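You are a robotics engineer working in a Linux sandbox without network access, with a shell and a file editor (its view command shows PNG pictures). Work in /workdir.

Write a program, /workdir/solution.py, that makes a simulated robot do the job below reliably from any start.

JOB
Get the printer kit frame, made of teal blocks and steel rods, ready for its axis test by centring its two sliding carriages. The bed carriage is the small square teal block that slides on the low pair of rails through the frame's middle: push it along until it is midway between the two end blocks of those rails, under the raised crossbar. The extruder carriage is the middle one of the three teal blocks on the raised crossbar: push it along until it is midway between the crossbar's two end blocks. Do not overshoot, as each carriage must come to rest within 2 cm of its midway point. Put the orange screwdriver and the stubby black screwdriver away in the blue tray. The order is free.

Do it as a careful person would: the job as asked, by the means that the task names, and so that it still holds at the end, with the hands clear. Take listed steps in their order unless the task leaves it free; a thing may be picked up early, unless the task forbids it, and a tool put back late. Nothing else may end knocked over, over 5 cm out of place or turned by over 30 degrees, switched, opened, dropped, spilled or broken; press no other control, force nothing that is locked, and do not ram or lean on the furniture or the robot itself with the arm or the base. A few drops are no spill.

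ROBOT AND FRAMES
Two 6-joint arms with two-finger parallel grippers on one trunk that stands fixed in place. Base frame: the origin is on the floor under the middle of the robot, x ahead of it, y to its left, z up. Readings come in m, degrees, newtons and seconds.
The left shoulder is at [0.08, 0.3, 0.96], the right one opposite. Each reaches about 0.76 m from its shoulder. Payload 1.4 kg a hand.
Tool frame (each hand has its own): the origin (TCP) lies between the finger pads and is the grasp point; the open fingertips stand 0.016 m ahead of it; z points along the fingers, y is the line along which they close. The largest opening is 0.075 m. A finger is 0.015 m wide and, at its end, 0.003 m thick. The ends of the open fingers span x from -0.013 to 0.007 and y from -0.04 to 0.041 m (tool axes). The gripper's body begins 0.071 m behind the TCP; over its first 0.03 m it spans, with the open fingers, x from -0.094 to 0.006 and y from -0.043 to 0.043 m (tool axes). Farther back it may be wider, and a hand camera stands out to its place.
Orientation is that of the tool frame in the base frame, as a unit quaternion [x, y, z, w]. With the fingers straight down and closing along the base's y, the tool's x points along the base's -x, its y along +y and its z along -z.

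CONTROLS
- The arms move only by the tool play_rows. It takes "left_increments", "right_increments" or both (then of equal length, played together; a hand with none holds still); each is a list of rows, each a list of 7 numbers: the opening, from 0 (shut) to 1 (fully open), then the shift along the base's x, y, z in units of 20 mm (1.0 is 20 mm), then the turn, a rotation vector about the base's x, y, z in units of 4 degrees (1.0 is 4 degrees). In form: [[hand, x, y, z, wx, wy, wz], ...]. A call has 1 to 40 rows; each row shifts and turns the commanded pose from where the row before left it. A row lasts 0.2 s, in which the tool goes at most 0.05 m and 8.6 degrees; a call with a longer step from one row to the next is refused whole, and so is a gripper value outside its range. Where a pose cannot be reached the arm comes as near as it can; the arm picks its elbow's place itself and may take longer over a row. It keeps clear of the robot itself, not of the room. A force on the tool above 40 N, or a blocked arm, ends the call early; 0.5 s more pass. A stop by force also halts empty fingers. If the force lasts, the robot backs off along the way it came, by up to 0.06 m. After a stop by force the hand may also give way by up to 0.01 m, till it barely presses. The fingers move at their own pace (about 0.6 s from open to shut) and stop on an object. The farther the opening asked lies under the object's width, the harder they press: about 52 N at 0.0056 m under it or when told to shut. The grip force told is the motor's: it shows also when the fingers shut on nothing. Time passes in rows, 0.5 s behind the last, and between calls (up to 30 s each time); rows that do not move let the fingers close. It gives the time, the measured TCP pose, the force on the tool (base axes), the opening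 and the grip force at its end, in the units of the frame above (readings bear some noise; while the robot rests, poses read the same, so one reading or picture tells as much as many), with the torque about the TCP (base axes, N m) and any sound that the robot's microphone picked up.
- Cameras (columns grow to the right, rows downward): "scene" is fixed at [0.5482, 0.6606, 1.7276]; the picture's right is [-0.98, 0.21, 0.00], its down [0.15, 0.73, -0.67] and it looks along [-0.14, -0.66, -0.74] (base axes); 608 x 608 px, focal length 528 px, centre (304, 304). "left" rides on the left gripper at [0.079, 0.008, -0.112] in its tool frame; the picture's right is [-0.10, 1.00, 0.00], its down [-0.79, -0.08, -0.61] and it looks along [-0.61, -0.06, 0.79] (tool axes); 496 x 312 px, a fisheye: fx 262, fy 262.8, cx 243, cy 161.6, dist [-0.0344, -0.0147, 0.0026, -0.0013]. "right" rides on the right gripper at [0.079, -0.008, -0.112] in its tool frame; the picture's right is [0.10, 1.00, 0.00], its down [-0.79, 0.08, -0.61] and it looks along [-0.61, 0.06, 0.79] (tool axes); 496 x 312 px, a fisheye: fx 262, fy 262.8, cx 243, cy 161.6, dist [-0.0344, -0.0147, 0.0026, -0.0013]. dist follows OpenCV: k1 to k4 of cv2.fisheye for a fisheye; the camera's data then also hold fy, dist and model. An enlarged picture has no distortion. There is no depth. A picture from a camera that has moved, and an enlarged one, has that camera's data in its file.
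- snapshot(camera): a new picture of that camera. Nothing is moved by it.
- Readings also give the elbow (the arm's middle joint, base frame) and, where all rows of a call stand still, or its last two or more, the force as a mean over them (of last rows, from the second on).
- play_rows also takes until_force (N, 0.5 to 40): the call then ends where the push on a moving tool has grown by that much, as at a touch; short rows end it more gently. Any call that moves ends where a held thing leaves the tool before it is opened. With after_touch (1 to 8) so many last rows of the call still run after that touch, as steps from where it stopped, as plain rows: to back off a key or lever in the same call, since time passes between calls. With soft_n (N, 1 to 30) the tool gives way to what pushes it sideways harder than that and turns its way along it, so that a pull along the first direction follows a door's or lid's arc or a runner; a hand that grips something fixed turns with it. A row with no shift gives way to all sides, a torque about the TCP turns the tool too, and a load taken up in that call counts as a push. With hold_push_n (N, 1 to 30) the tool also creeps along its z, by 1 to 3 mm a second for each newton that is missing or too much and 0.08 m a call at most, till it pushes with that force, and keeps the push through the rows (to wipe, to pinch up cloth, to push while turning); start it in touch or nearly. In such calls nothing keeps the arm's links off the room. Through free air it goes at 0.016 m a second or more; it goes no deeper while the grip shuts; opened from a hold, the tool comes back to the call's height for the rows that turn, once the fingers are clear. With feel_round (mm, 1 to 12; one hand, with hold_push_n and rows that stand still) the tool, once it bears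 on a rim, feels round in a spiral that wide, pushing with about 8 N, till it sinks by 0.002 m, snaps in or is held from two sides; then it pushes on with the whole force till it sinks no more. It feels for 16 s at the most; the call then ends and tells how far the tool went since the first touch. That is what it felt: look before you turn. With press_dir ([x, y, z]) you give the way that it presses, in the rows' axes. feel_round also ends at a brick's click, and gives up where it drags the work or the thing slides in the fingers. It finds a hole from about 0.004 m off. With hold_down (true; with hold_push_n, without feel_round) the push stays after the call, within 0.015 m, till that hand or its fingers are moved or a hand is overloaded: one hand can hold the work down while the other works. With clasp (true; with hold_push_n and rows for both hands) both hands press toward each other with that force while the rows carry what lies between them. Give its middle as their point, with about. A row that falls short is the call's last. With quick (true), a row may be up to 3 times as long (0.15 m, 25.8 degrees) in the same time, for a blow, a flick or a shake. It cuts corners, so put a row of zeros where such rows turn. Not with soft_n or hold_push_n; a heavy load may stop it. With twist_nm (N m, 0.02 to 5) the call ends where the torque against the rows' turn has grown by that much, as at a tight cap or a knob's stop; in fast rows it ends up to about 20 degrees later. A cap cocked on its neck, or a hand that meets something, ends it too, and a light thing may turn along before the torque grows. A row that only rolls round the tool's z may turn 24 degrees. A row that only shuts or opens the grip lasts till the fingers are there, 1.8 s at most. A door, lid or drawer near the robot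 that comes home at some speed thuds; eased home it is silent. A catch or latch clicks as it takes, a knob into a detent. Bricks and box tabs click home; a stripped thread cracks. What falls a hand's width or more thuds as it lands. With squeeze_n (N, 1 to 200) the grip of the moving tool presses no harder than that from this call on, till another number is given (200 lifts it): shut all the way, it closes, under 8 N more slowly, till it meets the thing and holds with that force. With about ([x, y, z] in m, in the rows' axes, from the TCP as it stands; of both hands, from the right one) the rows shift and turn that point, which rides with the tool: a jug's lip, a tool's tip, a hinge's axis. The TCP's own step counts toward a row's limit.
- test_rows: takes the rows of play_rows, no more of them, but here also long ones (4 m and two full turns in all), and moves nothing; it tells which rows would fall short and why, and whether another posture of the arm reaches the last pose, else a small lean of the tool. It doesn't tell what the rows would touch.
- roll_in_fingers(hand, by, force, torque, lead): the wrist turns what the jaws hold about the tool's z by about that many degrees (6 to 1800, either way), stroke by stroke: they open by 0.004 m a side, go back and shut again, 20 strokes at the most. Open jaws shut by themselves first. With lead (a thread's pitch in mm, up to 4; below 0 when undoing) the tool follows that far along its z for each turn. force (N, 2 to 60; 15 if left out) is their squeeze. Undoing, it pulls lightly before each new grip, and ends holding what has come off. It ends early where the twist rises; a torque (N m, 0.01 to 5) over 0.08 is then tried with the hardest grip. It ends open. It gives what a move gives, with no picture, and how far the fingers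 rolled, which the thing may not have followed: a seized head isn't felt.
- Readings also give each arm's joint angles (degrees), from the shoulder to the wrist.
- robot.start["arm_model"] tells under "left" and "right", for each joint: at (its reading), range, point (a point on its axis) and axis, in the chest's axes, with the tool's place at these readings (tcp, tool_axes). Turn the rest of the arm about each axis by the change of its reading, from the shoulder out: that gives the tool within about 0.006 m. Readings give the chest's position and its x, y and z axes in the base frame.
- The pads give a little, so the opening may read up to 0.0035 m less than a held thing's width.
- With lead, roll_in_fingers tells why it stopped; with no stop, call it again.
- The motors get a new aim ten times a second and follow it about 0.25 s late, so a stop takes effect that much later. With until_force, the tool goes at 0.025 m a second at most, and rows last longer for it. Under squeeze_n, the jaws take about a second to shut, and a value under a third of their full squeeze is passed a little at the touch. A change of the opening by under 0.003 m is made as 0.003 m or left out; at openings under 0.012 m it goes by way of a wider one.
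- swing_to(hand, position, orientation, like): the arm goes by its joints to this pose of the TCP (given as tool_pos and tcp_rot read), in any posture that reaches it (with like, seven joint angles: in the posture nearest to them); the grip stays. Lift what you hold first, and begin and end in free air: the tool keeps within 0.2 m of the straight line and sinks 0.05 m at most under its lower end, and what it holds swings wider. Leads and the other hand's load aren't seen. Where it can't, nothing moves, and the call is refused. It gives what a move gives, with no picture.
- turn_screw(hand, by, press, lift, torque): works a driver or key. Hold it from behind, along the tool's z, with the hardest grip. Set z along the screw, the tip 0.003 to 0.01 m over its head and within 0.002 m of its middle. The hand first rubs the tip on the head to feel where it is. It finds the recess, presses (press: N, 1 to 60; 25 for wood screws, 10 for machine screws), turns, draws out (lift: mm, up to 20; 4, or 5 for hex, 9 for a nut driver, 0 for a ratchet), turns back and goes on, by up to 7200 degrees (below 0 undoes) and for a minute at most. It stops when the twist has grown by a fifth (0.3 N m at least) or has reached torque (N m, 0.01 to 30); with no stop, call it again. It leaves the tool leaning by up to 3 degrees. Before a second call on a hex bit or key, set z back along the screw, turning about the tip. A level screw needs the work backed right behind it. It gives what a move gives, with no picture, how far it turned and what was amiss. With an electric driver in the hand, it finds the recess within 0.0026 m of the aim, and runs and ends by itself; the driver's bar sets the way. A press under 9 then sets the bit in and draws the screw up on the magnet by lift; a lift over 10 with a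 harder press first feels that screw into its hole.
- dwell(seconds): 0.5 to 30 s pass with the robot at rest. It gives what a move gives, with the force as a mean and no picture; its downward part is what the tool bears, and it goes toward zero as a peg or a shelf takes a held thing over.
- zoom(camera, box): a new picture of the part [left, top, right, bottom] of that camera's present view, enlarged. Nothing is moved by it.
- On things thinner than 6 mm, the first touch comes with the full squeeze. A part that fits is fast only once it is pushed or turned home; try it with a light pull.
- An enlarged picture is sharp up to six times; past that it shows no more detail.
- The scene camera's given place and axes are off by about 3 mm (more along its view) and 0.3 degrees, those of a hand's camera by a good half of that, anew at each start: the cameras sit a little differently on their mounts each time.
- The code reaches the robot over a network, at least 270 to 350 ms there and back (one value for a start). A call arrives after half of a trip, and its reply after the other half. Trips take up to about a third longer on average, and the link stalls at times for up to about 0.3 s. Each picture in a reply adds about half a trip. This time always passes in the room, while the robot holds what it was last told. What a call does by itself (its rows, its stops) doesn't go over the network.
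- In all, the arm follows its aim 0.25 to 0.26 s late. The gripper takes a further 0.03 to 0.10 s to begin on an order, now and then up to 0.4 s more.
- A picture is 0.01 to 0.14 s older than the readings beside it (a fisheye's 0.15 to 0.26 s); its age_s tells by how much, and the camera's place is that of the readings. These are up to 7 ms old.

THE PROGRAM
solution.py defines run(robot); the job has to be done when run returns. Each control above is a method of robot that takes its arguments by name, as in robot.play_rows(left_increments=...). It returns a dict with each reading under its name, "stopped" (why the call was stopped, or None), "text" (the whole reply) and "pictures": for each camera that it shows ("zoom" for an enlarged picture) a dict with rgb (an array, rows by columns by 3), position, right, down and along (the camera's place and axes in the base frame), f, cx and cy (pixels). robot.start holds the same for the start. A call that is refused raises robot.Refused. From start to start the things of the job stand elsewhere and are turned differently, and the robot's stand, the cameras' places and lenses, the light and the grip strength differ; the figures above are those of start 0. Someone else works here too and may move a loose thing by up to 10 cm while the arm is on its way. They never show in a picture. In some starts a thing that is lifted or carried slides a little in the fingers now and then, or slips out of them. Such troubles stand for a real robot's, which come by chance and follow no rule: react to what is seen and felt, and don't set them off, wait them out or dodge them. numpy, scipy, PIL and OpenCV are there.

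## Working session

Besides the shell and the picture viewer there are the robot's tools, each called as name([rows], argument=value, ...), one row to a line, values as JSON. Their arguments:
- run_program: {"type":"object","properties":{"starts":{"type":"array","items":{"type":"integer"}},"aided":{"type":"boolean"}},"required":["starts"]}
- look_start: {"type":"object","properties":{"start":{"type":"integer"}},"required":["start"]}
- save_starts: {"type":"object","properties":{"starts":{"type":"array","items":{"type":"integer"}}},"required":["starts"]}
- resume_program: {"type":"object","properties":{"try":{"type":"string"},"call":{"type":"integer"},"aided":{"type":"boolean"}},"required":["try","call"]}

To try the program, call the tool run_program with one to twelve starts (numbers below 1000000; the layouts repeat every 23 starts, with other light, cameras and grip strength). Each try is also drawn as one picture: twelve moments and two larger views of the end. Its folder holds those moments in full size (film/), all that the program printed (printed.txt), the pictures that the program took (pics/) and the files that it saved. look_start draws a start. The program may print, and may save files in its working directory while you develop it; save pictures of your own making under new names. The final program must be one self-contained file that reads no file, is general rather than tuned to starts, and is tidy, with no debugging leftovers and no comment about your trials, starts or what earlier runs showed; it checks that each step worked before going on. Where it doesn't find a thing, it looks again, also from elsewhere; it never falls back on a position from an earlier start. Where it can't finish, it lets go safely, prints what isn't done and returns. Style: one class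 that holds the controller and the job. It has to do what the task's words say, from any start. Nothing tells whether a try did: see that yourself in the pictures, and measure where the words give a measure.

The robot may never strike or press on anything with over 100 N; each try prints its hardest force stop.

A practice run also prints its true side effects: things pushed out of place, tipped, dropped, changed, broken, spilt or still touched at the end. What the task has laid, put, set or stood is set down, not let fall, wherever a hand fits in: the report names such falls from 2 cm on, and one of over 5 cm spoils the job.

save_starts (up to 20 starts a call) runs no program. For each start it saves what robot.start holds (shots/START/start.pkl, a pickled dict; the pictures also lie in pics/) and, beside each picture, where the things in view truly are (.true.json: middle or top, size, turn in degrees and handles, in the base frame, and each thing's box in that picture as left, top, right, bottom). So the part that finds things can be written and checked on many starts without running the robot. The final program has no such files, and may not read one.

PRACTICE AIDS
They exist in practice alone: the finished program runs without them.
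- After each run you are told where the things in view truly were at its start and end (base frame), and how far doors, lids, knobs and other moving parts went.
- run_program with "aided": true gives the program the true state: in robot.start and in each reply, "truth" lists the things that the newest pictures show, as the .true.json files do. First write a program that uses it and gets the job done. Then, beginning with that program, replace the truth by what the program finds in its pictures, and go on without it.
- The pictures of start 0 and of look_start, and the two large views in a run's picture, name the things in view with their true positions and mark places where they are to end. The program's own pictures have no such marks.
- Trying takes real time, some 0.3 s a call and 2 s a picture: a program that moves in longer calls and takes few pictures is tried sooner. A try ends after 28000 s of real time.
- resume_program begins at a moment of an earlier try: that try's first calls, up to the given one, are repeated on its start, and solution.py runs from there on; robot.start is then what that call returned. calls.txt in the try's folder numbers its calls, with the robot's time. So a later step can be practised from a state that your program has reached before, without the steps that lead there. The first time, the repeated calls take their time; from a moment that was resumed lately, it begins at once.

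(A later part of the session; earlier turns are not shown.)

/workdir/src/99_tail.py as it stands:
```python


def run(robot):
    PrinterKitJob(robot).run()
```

```bash
cd /workdir; ls; ls src runs; wc -l src/* solution.py; cat build.sh
```

```text
B.npy
W.npy
W2.npy
big16.pkl
big17.pkl
big22.pkl
build.sh
core.py
data.py
dev_aid.py
dev_collect.py
dev_log.py
dev_probe.py
dev_trace.py
ev.py
ev_dark.pkl
ev_orange.pkl
exp.py
fit.pkl
fitmodel.py
fitw.py
kin.py
pics
prof.py
refit.py
replay.py
rows.pkl
rows_dark.pkl
runs
short.sh
shots
show.py
solution.py
src
start0
t_frame.py
t_push.py
t_things.py
tools_common.py
vis.py
wire.py
runs:
003_start16
003_start17
003_start22
004_start12
005_start12
005_start17
006_start12
006_start21
007_start11
007_start12
007_start16
007_start21
008_start24
008_start34
008_start39
008_start44
009_start46
009_start48
009_start52
009_start53
009_start55
009_start58
009_start67
009_start72

src:
00_head.py
10_geometry.py
20_arm.py
30_motion.py
40_vision.py
50_things.py
55_search.py
60_push.py
70_tools.py
80_job.py
99_tail.py
   110 src/00_head.py
    78 src/10_geometry.py
    96 src/20_arm.py
   167 src/30_motion.py
   292 src/40_vision.py
   133 src/50_things.py
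   116 src/55_search.py
   121 src/60_push.py
   260 src/70_tools.py
    39 src/80_job.py
     4 src/99_tail.py
  1416 solution.py
  2832 total
#!/bin/bash
# core.py = all parts; solution.py = core + optional dev tail
cd /workdir; cat src/[0-8]*.py > core.py
if [ -n "$1" ]; then cat core.py "$@" > solution.py; else cat core.py src/99_tail.py > solution.py; fi
```

```bash
cd /workdir; cat src/00_head.py src/10_geometry.py src/20_arm.py src/30_motion.py
```

```text
"""Centre the two carriages of the printer kit frame and put two screwdrivers in the blue tray.

The kit's parts are known by shape only; where they stand is fitted to the camera pictures.
Lengths are in metres and angles in radians unless a name says otherwise.
"""
import itertools

import cv2
import numpy as np
from scipy import ndimage
from scipy.spatial.transform import Rotation, Slerp

TABLE = 0.74
CLUTTER = TABLE + 0.04      # small things lie about up to this height
UP = np.array([0.0, 0.0, 1.0])
SIDES = ("left", "right")
CORNERS = np.array(list(itertools.product((-1, 1), repeat=3)))

# A box is (middle x, y, z, half size x, y, z, turn about z).  The frame's own x runs along the
# crossbar and its y points to the side with the motors.  Carriages are listed at their midway points.
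BLOCKS = np.array([
    [0.0066, -0.0188, 0.8238, 0.0375, 0.0367, 0.0192, 0.053],   # bed carriage
    [0.0103, -0.0119, 1.0313, 0.0376, 0.0230, 0.0369, 0.0],     # extruder carriage
    [-0.0040, 0.1873, 0.8222, 0.0386, 0.0399, 0.0204, 0.052],   # ends of the bed rails
    [0.0174, -0.2249, 0.8239, 0.0361, 0.0430, 0.0176, 0.051],
    [-0.1851, -0.0116, 1.0283, 0.0429, 0.0224, 0.0351, 0.0],    # ends of the crossbar
    [0.2063, -0.0122, 1.0282, 0.0435, 0.0218, 0.0357, 0.0],
    [-0.2026, -0.0349, 1.2133, 0.0187, 0.0382, 0.0390, -0.01],  # tops of the uprights
    [0.2364, -0.0342, 1.2106, 0.0181, 0.0375, 0.0380, 0.0],
    [-0.2013, -0.0323, 0.8165, 0.0182, 0.0381, 0.0398, 0.0],    # bottoms of the uprights
    [0.2380, -0.0356, 0.8186, 0.0183, 0.0380, 0.0390, 0.01],
    [-0.2073, 0.1659, 0.7806, 0.0192, 0.0385, 0.0422, 0.015],   # feet
    [0.2371, 0.1527, 0.7791, 0.0184, 0.0381, 0.0408, 0.037],
    [-0.1784, -0.2510, 0.7784, 0.0187, 0.0381, 0.0400, 0.023],
    [0.2563, -0.2515, 0.7803, 0.0180, 0.0373, 0.0400, 0.035],
])
FITTINGS = np.array([
    [0.0135, 0.0355, 1.0244, 0.0285, 0.0275, 0.0290, 0.0],      # extruder motor
    [0.0103, -0.0120, 1.0764, 0.0050, 0.0050, 0.0100, 0.0],     # extruder screw
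    [-0.1900, 0.0320, 1.0295, 0.0280, 0.0245, 0.0280, 0.0],     # crossbar motor
    [-0.0040, 0.1950, 0.7830, 0.0280, 0.0280, 0.0200, 0.052],   # bed motor
    [-0.1730, -0.0330, 0.8150, 0.0120, 0.0220, 0.0220, 0.0],    # motors of the uprights
    [0.1980, -0.0330, 0.8150, 0.0230, 0.0220, 0.0220, 0.0],
    [-0.2010, -0.0335, 1.0350, 0.0070, 0.0270, 0.2300, 0.0],    # uprights
    [0.2370, -0.0335, 1.0350, 0.0070, 0.0270, 0.2300, 0.0],
    [-0.2010, -0.0540, 1.0285, 0.0120, 0.0150, 0.0300, 0.0],    # their sleeves
    [0.2370, -0.0540, 1.0285, 0.0120, 0.0150, 0.0300, 0.0],
    [0.0170, -0.0110, 1.2430, 0.2200, 0.0060, 0.0060, 0.0],     # top rod
    [0.0110, -0.0135, 1.0285, 0.1600, 0.0060, 0.0260, 0.0],     # crossbar
    [0.0069, -0.0202, 0.8240, 0.0260, 0.1700, 0.0060, 0.052],   # bed rails
    [-0.0060, 0.2330, 0.8210, 0.0150, 0.0100, 0.0050, 0.052],   # belt screws
    [0.0100, 0.1725, 0.8110, 0.2860, 0.0045, 0.0045, -0.011],   # cross rods
    [0.0380, -0.2400, 0.8110, 0.2400, 0.0060, 0.0045, 0.0],
    [-0.1950, -0.0450, 0.7970, 0.0060, 0.1800, 0.0060, 0.056],  # side rods
    [0.2460, -0.0450, 0.7970, 0.0060, 0.1800, 0.0060, 0.056],
    [-0.1900, 0.0350, 0.9150, 0.0100, 0.0150, 0.0900, 0.0],     # hanging motor lead
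])
# rides: the boxes that slide with it.  part and size: the middle (from the block's) and half size of what is
# pushed.  touch: the point of the shut fingers that is aimed at the height and depth of aim on that part.
CARRIAGES = {
    "bed carriage": dict(
        index=0, ends=[2, 3], rides=[0], axis=np.array([-0.052, 0.9986, 0.0]), travel=0.125,
        part=np.zeros(3), size=BLOCKS[0, 3:6], aim=np.array([0.0, 0.0, 0.007]),
        touch=np.array([-0.003, 0.0, 0.016]), dips=range(35, 71, 7), with_tips=True),
    "extruder carriage": dict(
        index=1, ends=[4, 5], rides=[len(BLOCKS), 1, len(BLOCKS) + 1], axis=np.array([1.0, 0.0, 0.0]), travel=0.11,
        part=np.array([0.003, 0.047, -0.006]), size=np.array([0.030, 0.0275, 0.008]), aim=np.array([0.0, 0.0275, 0.0]),
        touch=np.array([0.007, 0.0, -0.012]), dips=range(-8, 25, 8), with_tips=False),
}
ROUNDING = 0.004

# profile: (distance from the butt, radius).  hold: the grip point, which a screwdriver's pose refers to.
# handle: the length that has the colour.
SCREWDRIVERS = {
    "orange screwdriver": dict(
        profile=np.array([(0.0, 0.0055), (0.0035, 0.0075), (0.018, 0.0082), (0.035, 0.0076), (0.050, 0.005),
                          (0.057, 0.0058), (0.065, 0.003), (0.066, 0.002), (0.112, 0.002)]),
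        hold=0.028, colour="orange", handle=0.0535),
    "stubby black screwdriver": dict(
        profile=np.array([(0.0, 0.010), (0.003, 0.0118), (0.016, 0.0128), (0.028, 0.0114), (0.039, 0.009),
                          (0.046, 0.0095), (0.054, 0.0035), (0.056, 0.0022), (0.072, 0.0022)]),
        hold=0.019, colour="dark", handle=0.054),
}
CELL = 0.001                # of the maps in which screwdrivers are sought
FAINT = 32                  # a faint edge's change of log brightness for each metre
RIM_PROBES = 60
TRAY = np.array([0.065, 0.060, 0.014])    # half size
TRAY_WALL, TRAY_FLOOR = 0.003, 0.004
TRAY_NAME = "blue tray"

# The robot's own stand: the plate that bears the arms, its column and the mast.
STAND = np.array([
    [0.04, 0.0, 0.82, 0.122, 0.433, 0.032, 0.0],
    [0.0, 0.0, 0.40, 0.08, 0.08, 0.41, 0.0],
    [0.0, 0.0, 1.25, 0.04, 0.04, 0.38, 0.0],
])
FINGERTIP_BALLS = 12
FINGER_BALLS = 24
UPPER_ARM_BALLS = 7
JOINT_WEIGHTS = np.array([1.3, 1.3, 1.1, 0.7, 0.5, 0.35])    # roughly how far each joint sweeps the hand
HOVER = 0.06                # how far above a grasp the hand stops to look
RELEASE = 0.004             # how far each finger opens to let go in the tray
PARKED = np.radians([90, 7, 104, 69, 0, 0])     # the left arm's joints, swung out of the way
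HAND_EYE = np.array([0.079, 0.0, -0.112])       # a hand camera's place in the tool's axes
HAND_GAZE = np.array([-0.35, 0.0, 0.937])       # the middle of what it sees past the fingers
RUN_UP = 0.014              # the gap between fingers and carriage before a push
CENTRED = 0.008             # a carriage this near its midway point is left alone
TOLERATED = 0.016           # and this near it is in place, even allowing for the cameras' error
SURE, LIKELY = 0.67, 0.47   # how well a shape must fit: to be believed anywhere, or where it is expected
LOOKS, ATTEMPTS = 14, 8      # at most, for one search and for one screwdriver


class Unfinished(Exception):
    """A step of the job could not be done."""


class PrinterKitJob:
    """The controller for both arms, the picture fitting and the job itself."""

    def __init__(self, robot):
        self.robot = robot
        self.state = dict(robot.start)
        self.random = np.random.default_rng(0)
        self.arms = {side: self.arm_geometry(side) for side in SIDES}
        self.grip = {side: 1.0 for side in SIDES}
        self.hold = None                                      # how a hand holds a screwdriver, while it does
        self.shift = {side: np.zeros(3) for side in SIDES}    # true TCP less the one that is read
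        self.twist = {side: np.eye(3) for side in SIDES}      # true tool axes from those that are read
        self.frame = None                                     # x, y and turn of the printer frame
        self.slid = np.zeros(2)                               # each carriage's way from its midway point
        self.scene_error = np.zeros(6)                        # the scene camera's turn and shift
        self.poses = {}                                       # where the screwdrivers and the tray are known to be
        self.hints = {}                                       # roughly where a thing is to be sought

    # ---------------------------------------------------------------- geometry

    @staticmethod
    def turn(axis, angle):
        """Rotation matrices about one axis, for one angle or many."""
        return Rotation.from_rotvec(np.multiply.outer(angle, axis)).as_matrix()

    @staticmethod
    def unit(vectors):
        return vectors / np.maximum(np.linalg.norm(vectors, axis=-1, keepdims=True), 1e-9)

    @staticmethod
    def spin(points, angle):
        """Points turned about the z axis."""
        x, y, z = np.moveaxis(np.asarray(points, float), -1, 0)
        c, s = np.cos(angle), np.sin(angle)
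        return np.stack(np.broadcast_arrays(c * x - s * y, s * x + c * y, z), -1)

    def placed(self, points, pose):
        """Points of a thing that stands at pose (x, y, turn)."""
        return self.spin(points, pose[2]) + [pose[0], pose[1], 0.0]

    def frame_boxes(self, frame=None, slid=None):
        """The frame's blocks, then its fittings, in the base's axes."""
        frame = self.frame if frame is None else frame
        slid = self.slid if slid is None else slid
        boxes = np.vstack([BLOCKS, FITTINGS])
        for carriage in CARRIAGES.values():
            boxes[carriage["rides"], :3] += slid[carriage["index"]] * carriage["axis"]
        boxes[:, :3] = self.placed(boxes[:, :3], frame)
        boxes[:, 6] += frame[2]
        return boxes

    @staticmethod
    def box_distance(points, boxes):
        """Signed distance from each point to the nearest box."""
        x, y, z = np.moveaxis(points, -1, 0)
        nearest = np.full(x.shape, np.inf)
        for cx, cy, cz, hx, hy, hz, angle in boxes:
            c, s = np.cos(angle), np.sin(angle)
            dx, dy = x - cx, y - cy
            a, b, h = np.abs(c * dx + s * dy) - hx, np.abs(c * dy - s * dx) - hy, np.abs(z - cz) - hz
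            outside = np.sqrt(np.maximum(a, 0) ** 2 + np.maximum(b, 0) ** 2 + np.maximum(h, 0) ** 2)
            nearest = np.minimum(nearest, outside + np.minimum(np.maximum(np.maximum(a, b), h), 0))
        return nearest

    def ray_entry(self, eye, points, boxes):
        """Where the ray to each point enters each box, as a part of its length (inf for a miss)."""
        start = self.spin(eye - boxes[:, :3], -boxes[:, 6])
        way = self.spin((points - eye)[:, None], -boxes[:, 6])
        way[np.abs(way) < 1e-9] = 1e-9
        low, high = (-boxes[:, 3:6] - start) / way, (boxes[:, 3:6] - start) / way
        enter, leave = np.minimum(low, high).max(-1), np.maximum(low, high).min(-1)
        return np.where((enter < leave) & (leave > 0), enter, np.inf)

    # ---------------------------------------------------------------- the arms' shape and reach

    def arm_geometry(self, side):
        """Link lengths and joint limits of one arm, with both arms' angles counted the same way."""
        model = self.robot.start["arm_model"][side]
        base, shoulder, _, elbow, wrist, tilt, roll = np.array(model["point"])
        axes = np.array(model["tool_axes"]).T
        centre = roll + axes[:, 2] * ((tilt - roll) @ axes[:, 2])
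        sense = np.sign(model["axis"][0][2])
        signs, zero = np.array([sense, 1, 1, 1, sense, sense]), np.array([0, 0, 0, 0, 90.0, 0])
        limits = np.delete(model["range"], 2, axis=0) - zero[:, None]
        forearm = wrist - elbow
        return dict(
            base=np.array([base[0], base[1], shoulder[2]]) + self.robot.start["chest position"],
            lead=np.linalg.norm((shoulder - base)[:2]), upper=np.linalg.norm(elbow - shoulder),
            fore=np.linalg.norm(forearm), link=np.linalg.norm(centre - wrist),
            crank=np.radians(model["at"][1] + model["at"][3]) - np.arctan2(np.hypot(*forearm[:2]), forearm[2]),
            tcp=axes.T @ (model["tcp"] - centre), signs=signs, zero=zero,
            limits=np.sort(np.radians(limits * signs[:, None]), axis=1))

    def joints(self, side):
        arm = self.arms[side]
        return np.radians((np.delete(self.state[side + "_joint angles"], 2) - arm["zero"]) * arm["signs"])

    def skeleton(self, side, q):
        """Shoulder, elbow, wrist and wrist centre, the wrist's axes and the tool's pose for rows of joints."""
        arm = self.arms[side]
        x_axis, y_axis = np.eye(3)[:2]
        heading = self.turn(UP, q[:, 0])
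        out = heading[:, :, 0]

        def link(length, pitch):
            return length * (np.sin(pitch)[:, None] * out + np.cos(pitch)[:, None] * UP)

        pitch = q[:, 1:4].sum(1)
        shoulder = arm["base"] + arm["lead"] * out
        elbow = shoulder + link(arm["upper"], q[:, 1])
        wrist = elbow + link(arm["fore"], q[:, 1] + q[:, 2] - arm["crank"])
        centre = wrist + link(arm["link"], pitch)
        wrist_axes = heading @ self.turn(y_axis, pitch)
        axes = wrist_axes @ self.turn(x_axis, q[:, 4]) @ self.turn(UP, q[:, 5])
        return dict(shoulder=shoulder, elbow=elbow, wrist=wrist, centre=centre, wrist_axes=wrist_axes,
                    fore_axes=heading @ self.turn(y_axis, q[:, 1] + q[:, 2]),
                    tcp=centre + axes @ arm["tcp"], axes=axes)

    def solve(self, side, tcp, axes):
        """Joints for tool poses, and how far each set keeps from limits and full stretch (below 0: out of reach)."""
        arm = self.arms[side]
        tcp, axes = np.reshape(tcp, (-1, 3)), np.reshape(axes, (-1, 3, 3))
        centre = tcp - axes @ arm["tcp"] - arm["base"]
        heading = np.arctan2(centre[:, 1], centre[:, 0])
        local = self.turn(UP, -heading) @ axes
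        pitch = np.arctan2(local[:, 0, 2], local[:, 2, 2]) % (2 * np.pi)
        tilt = -np.arcsin(np.clip(local[:, 1, 2], -1, 1))
        roll = np.arctan2(local[:, 1, 0], local[:, 1, 1])
        radius = np.hypot(centre[:, 0], centre[:, 1])
        out = radius - arm["lead"] - arm["link"] * np.sin(pitch)
        up = centre[:, 2] - arm["link"] * np.cos(pitch)
        cosine = (out ** 2 + up ** 2 - arm["upper"] ** 2 - arm["fore"] ** 2) / (2 * arm["upper"] * arm["fore"])
        bend = np.arccos(np.clip(cosine, -1, 1))
        lift = np.arctan2(out, up) - np.arctan2(arm["fore"] * np.sin(bend), arm["upper"] + arm["fore"] * np.cos(bend))
        q = np.stack([heading, lift, bend + arm["crank"], pitch - lift - bend - arm["crank"], tilt, roll], 1)
        slack = np.minimum(q - arm["limits"][:, 0], arm["limits"][:, 1] - q).min(1)
        return q, np.minimum.reduce([slack, bend - 0.25, 4 * (radius - 0.08), 1.3 - np.abs(tilt)])

    @staticmethod
    def hand_balls(grip):
        """Balls (x, y, z, radius) that cover the hand in the tool's axes, the fingers' lower halves first."""
        half = 0.0375 * grip
        low = [(-0.007, 0.0015, 0.011, 0.005), (0.002, 0.0015, 0.011, 0.005), (-0.013, 0.003, -0.002, 0.007),
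               (0.0, 0.003, -0.002, 0.007), (-0.020, 0.005, -0.018, 0.009), (-0.002, 0.005, -0.018, 0.009)]
        high = [(-0.030, 0.007, -0.036, 0.011), (-0.004, 0.008, -0.036, 0.011), (-0.055, 0.009, -0.055, 0.013),
                (-0.030, 0.011, -0.058, 0.014), (-0.006, 0.011, -0.058, 0.014), (-0.084, 0.008, -0.068, 0.012)]
        balls = [(x, sign * (half + y), z, r) for x, y, z, r in low + high for sign in (-1, 1)]
        balls += [(x, y, -0.086, 0.018) for x in (-0.078, -0.055, -0.032, -0.010) for y in (-0.028, 0.0, 0.028)]
        balls += [(-0.044, 0.0, z, 0.031) for z in (-0.115, -0.14, -0.165, -0.19)]
        balls += [(x, 0.0, -0.135 + 0.1 * x, 0.012) for x in (0.0, 0.02, 0.04, 0.06)]
        return np.array(balls + [(-0.085, 0.0, -0.108, 0.016), (0.089, 0.0, -0.123, 0.022)])

    def arm_balls(self, side, q, grip):
        """Middles and radii of balls that cover the hand, what it holds and the arm; the upper arm's come last."""
        part = self.skeleton(side, q)
        hand = self.hand_balls(grip)
        if self.hold and self.hold["side"] == side:
            hand = np.vstack([hand, self.hold["balls"]])
        middles = [part["tcp"][:, None] + hand[:, :3] @ part["axes"].transpose(0, 2, 1)]
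        back = part["fore_axes"][:, :, 0]
        links = [(part["centre"] - 0.072 * part["wrist_axes"][:, :, 0], 0.038),
                 ((part["centre"] + part["wrist"]) / 2 - 0.04 * part["wrist_axes"][:, :, 0], 0.03),
                 (part["wrist"], 0.042)]
        knee = part["elbow"] - 0.06 * back + 0.04 * part["fore_axes"][:, :, 2]
        links += [(part["wrist"] + t * (knee - part["wrist"]), 0.036) for t in np.linspace(0.17, 1, 6)]
        links += [(part["elbow"] + t * (part["shoulder"] - part["elbow"]), 0.042) for t in np.linspace(0, 1.2, 7)]
        middles.append(np.stack([middle for middle, _ in links], 1))
        return np.concatenate(middles, 1), np.r_[hand[:, 3], [radius for _, radius in links]], len(hand)

    # ---------------------------------------------------------------- keeping clear

    def clearance(self, side, q, grip=None, floor=CLUTTER, boxes=None, skip=0):
        """The least gap between the arm and everything known, for each row of joints.

        The first skip balls of the hand may touch the work.
        """
        grip = self.grip[side] if grip is None else grip
        boxes = self.frame_boxes() if boxes is None else boxes
        balls, radii, hand = self.arm_balls(side, np.reshape(q, (-1, 6)), grip)
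        room = self.box_distance(balls + self.shift[side], boxes) - radii
        room = np.minimum(room, balls[..., 2] + self.shift[side][2] - radii - floor)
        free = balls[:, :-UPPER_ARM_BALLS]
        stand = self.box_distance(free, STAND) - radii[:-UPPER_ARM_BALLS]
        other = self.other(side)
        others, other_radii, _ = self.arm_balls(other, self.joints(other)[None], self.grip[other])
        stout = other_radii > 0.015
        gaps = [room[:, skip:].min(1), stand.min(1)]
        for middle, radius in zip(others[0, stout], other_radii[stout]):
            gaps.append((np.linalg.norm(balls - middle, axis=2) - radii).min(1) - radius - 0.02)
        for index in range(-UPPER_ARM_BALLS + 1, 0):
            own = np.linalg.norm(balls[:, :hand] - balls[:, index, None], axis=2) - radii[:hand]
            gaps.append(own.min(1) - radii[index] + 0.01)
        return np.minimum.reduce(gaps)

    @staticmethod
    def other(side):
        return SIDES[1 - SIDES.index(side)]

    def reach(self, side, tcp, axes):
        """Joints and their slack for true tool poses."""
        return self.solve(side, tcp - self.shift[side], axes)

    @staticmethod
    def between(start, end, step=0.035):
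        """Rows of joints from just after start to end."""
        count = int(np.linalg.norm((end - start) * JOINT_WEIGHTS) / step) + 1
        return start + np.linspace(0, 1, count + 1)[1:, None] * (end - start)

    def route(self, side, goal, margin=0.035):
        """Joint waypoints to goal that keep a margin, or what room there is near the two ends; None if none."""
        start = self.joints(side)
        ends = np.array([start, goal])
        room = self.clearance(side, ends) - 0.002

        def free(first, last):
            path = self.between(first, last)
            away = np.linalg.norm((path[:, None] - ends) * JOINT_WEIGHTS, axis=2)
            need = np.minimum((room + 0.04 * np.maximum(away - 0.05, 0)).min(1), margin)
            return bool((self.clearance(side, path) >= need).all())

        path = [start, goal] if free(start, goal) else self.search_route(side, ends, free)
        if path is None:
            return None
        for _ in range(40 * (len(path) > 2)):
            first, last = np.sort(self.random.choice(len(path) - 1, 2, replace=False))
            cut = [path[i] + self.random.random() * (path[i + 1] - path[i]) for i in (first, last)]
            if free(*cut):
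                path = path[:first + 1] + cut + path[last + 1:]
        return path

    def search_route(self, side, ends, free):
        """Grow a tree of free moves from each end until they meet, the hand staying near and above both ends."""
        tcps = self.skeleton(side, ends)["tcp"]
        limits = self.arms[side]["limits"]
        low, high = limits[:, 0] + 0.1, limits[:, 1] - 0.1
        low[[0, 1]], high[0] = (ends[:, 0].min() - 0.3, -1.0), ends[:, 0].max() + 0.3
        samples = self.random.uniform(low, high, (20000, 6))
        part = self.skeleton(side, samples)
        near = ((part["tcp"] > tcps.min(0) - [0.2, 0.15, 0.0]) & (part["tcp"] < tcps.max(0) + [0.1, 0.15, 0.3])).all(1)
        near &= self.solve(side, part["tcp"], part["axes"])[1] > 0.05
        samples = samples[near][:1500]
        samples = samples[self.clearance(side, samples) > 0.02]
        trees = [[[ends[0]]], [[ends[1]]]]

        def nearest(tree, q):
            return min(tree, key=lambda branch: np.linalg.norm((branch[-1] - q) * JOINT_WEIGHTS))

        for count, sample in enumerate(samples):
            own, other = trees[count % 2], trees[1 - count % 2]
            branch = nearest(own, sample)
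            step = sample - branch[-1]
            new = branch[-1] + step * min(1, 0.4 / np.linalg.norm(step * JOINT_WEIGHTS))
            if free(branch[-1], new):
                own.append(branch + [new])
                across = nearest(other, new)
                if free(new, across[-1]):
                    path = own[-1] + across[::-1]
                    return path[::-1] if count % 2 else path
        return None

    # ---------------------------------------------------------------- moving

    def read_pose(self, side):
        return (np.array(self.state[side + "_tool_pos"]),
                Rotation.from_quat(self.state[side + "_tcp_rot"]).as_matrix())

    def pose(self, side):
        """Where the tool truly is, as far as the last look tells."""
        tcp, axes = self.read_pose(side)
        return tcp + self.shift[side], axes @ self.twist[side]

    def play(self, side, rows, **options):
        """Play rows on one arm; returns why they ended early, or None."""
        for first in range(0, len(rows), 40):
            chunk = np.asarray(rows[first:first + 40], float).tolist()
            try:
                self.state.update(self.robot.play_rows(**{side + "_increments": chunk}, **options))
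            except self.robot.Refused as refusal:
                return f"refused: {refusal}"
            if self.state["stopped"]:
                return self.state["stopped"]
        return None

    def follow(self, side, tcps, axes, speed, **options):
        """Take the tool through poses as they are read, gathering and losing speed gently."""
        tcp, now = self.read_pose(side)
        tcps, turns = np.vstack([tcp, tcps]), Rotation.from_matrix(np.concatenate([[now], axes]))
        angles = (turns[1:] * turns[:-1].inv()).magnitude()
        lengths = np.maximum(np.linalg.norm(np.diff(tcps, axis=0), axis=1), 0.25 * angles) + 1e-9
        marks = np.r_[0, np.cumsum(lengths)]
        count = int(marks[-1] / (0.2 * speed)) + 2
        pace = np.minimum(np.minimum(np.arange(count), np.arange(count)[::-1]) + 1, 2)
        stops = np.minimum(np.r_[0, np.cumsum(pace)] / pace.sum(), 1) * marks[-1]
        points = np.stack([np.interp(stops, marks, tcps[:, i]) for i in range(3)], 1)
        turned = Slerp(marks, turns)(stops)
        rows = np.c_[np.full(count, self.grip[side]), np.diff(points, axis=0) / 0.02,
                     (turned[1:] * turned[:-1].inv()).as_rotvec(degrees=True) / 4]
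        return self.play(side, rows, **options)

    def glide(self, side, tcp, axes=None, speed=0.08, **options):
        """A straight move to a true pose; without axes the tool keeps its turn."""
        axes = self.read_pose(side)[1] if axes is None else axes @ self.twist[side].T
        return self.follow(side, [tcp - self.shift[side]], [axes], speed, **options)

    def settle(self, side, tcp, axes, rounds=3):
        """Glide to a true pose and take up what the soft joints leave over."""
        for _ in range(rounds):
            stopped = self.glide(side, tcp, axes)
            if stopped:
                raise Unfinished(f"the {side} hand was stopped ({stopped})")
            if np.linalg.norm(self.pose(side)[0] - tcp) < 0.002:
                return

    def travel(self, side, goal, speed=0.14):
        """Go to a set of joints by a way that keeps clear of everything known."""
        for margin in (0.035, 0.022, 0.012):
            path = self.route(side, goal, margin)
            if path is not None:
                part = self.skeleton(side, np.vstack([self.between(*leg) for leg in zip(path, path[1:])]))
                stopped = self.follow(side, part["tcp"], part["axes"], speed)
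                if stopped:
                    raise Unfinished(f"the {side} arm was stopped on its way ({stopped})")
                return
        raise Unfinished(f"the {side} arm has no clear way")

    def park(self, *sides):
        """Swing arms out beside the stand, clear of the work and of the scene camera's view."""
        for side in sides:
            goal = PARKED * [np.sign(self.arms[side]["base"][1]), 1, 1, 1, 1, 1]
            if np.abs(self.joints(side) - goal).max() > 0.2:
                self.travel(side, goal)

    def set_grip(self, side, grip):
        self.grip[side] = grip
        self.play(side, [[grip, 0, 0, 0, 0, 0, 0]] * 2)
```

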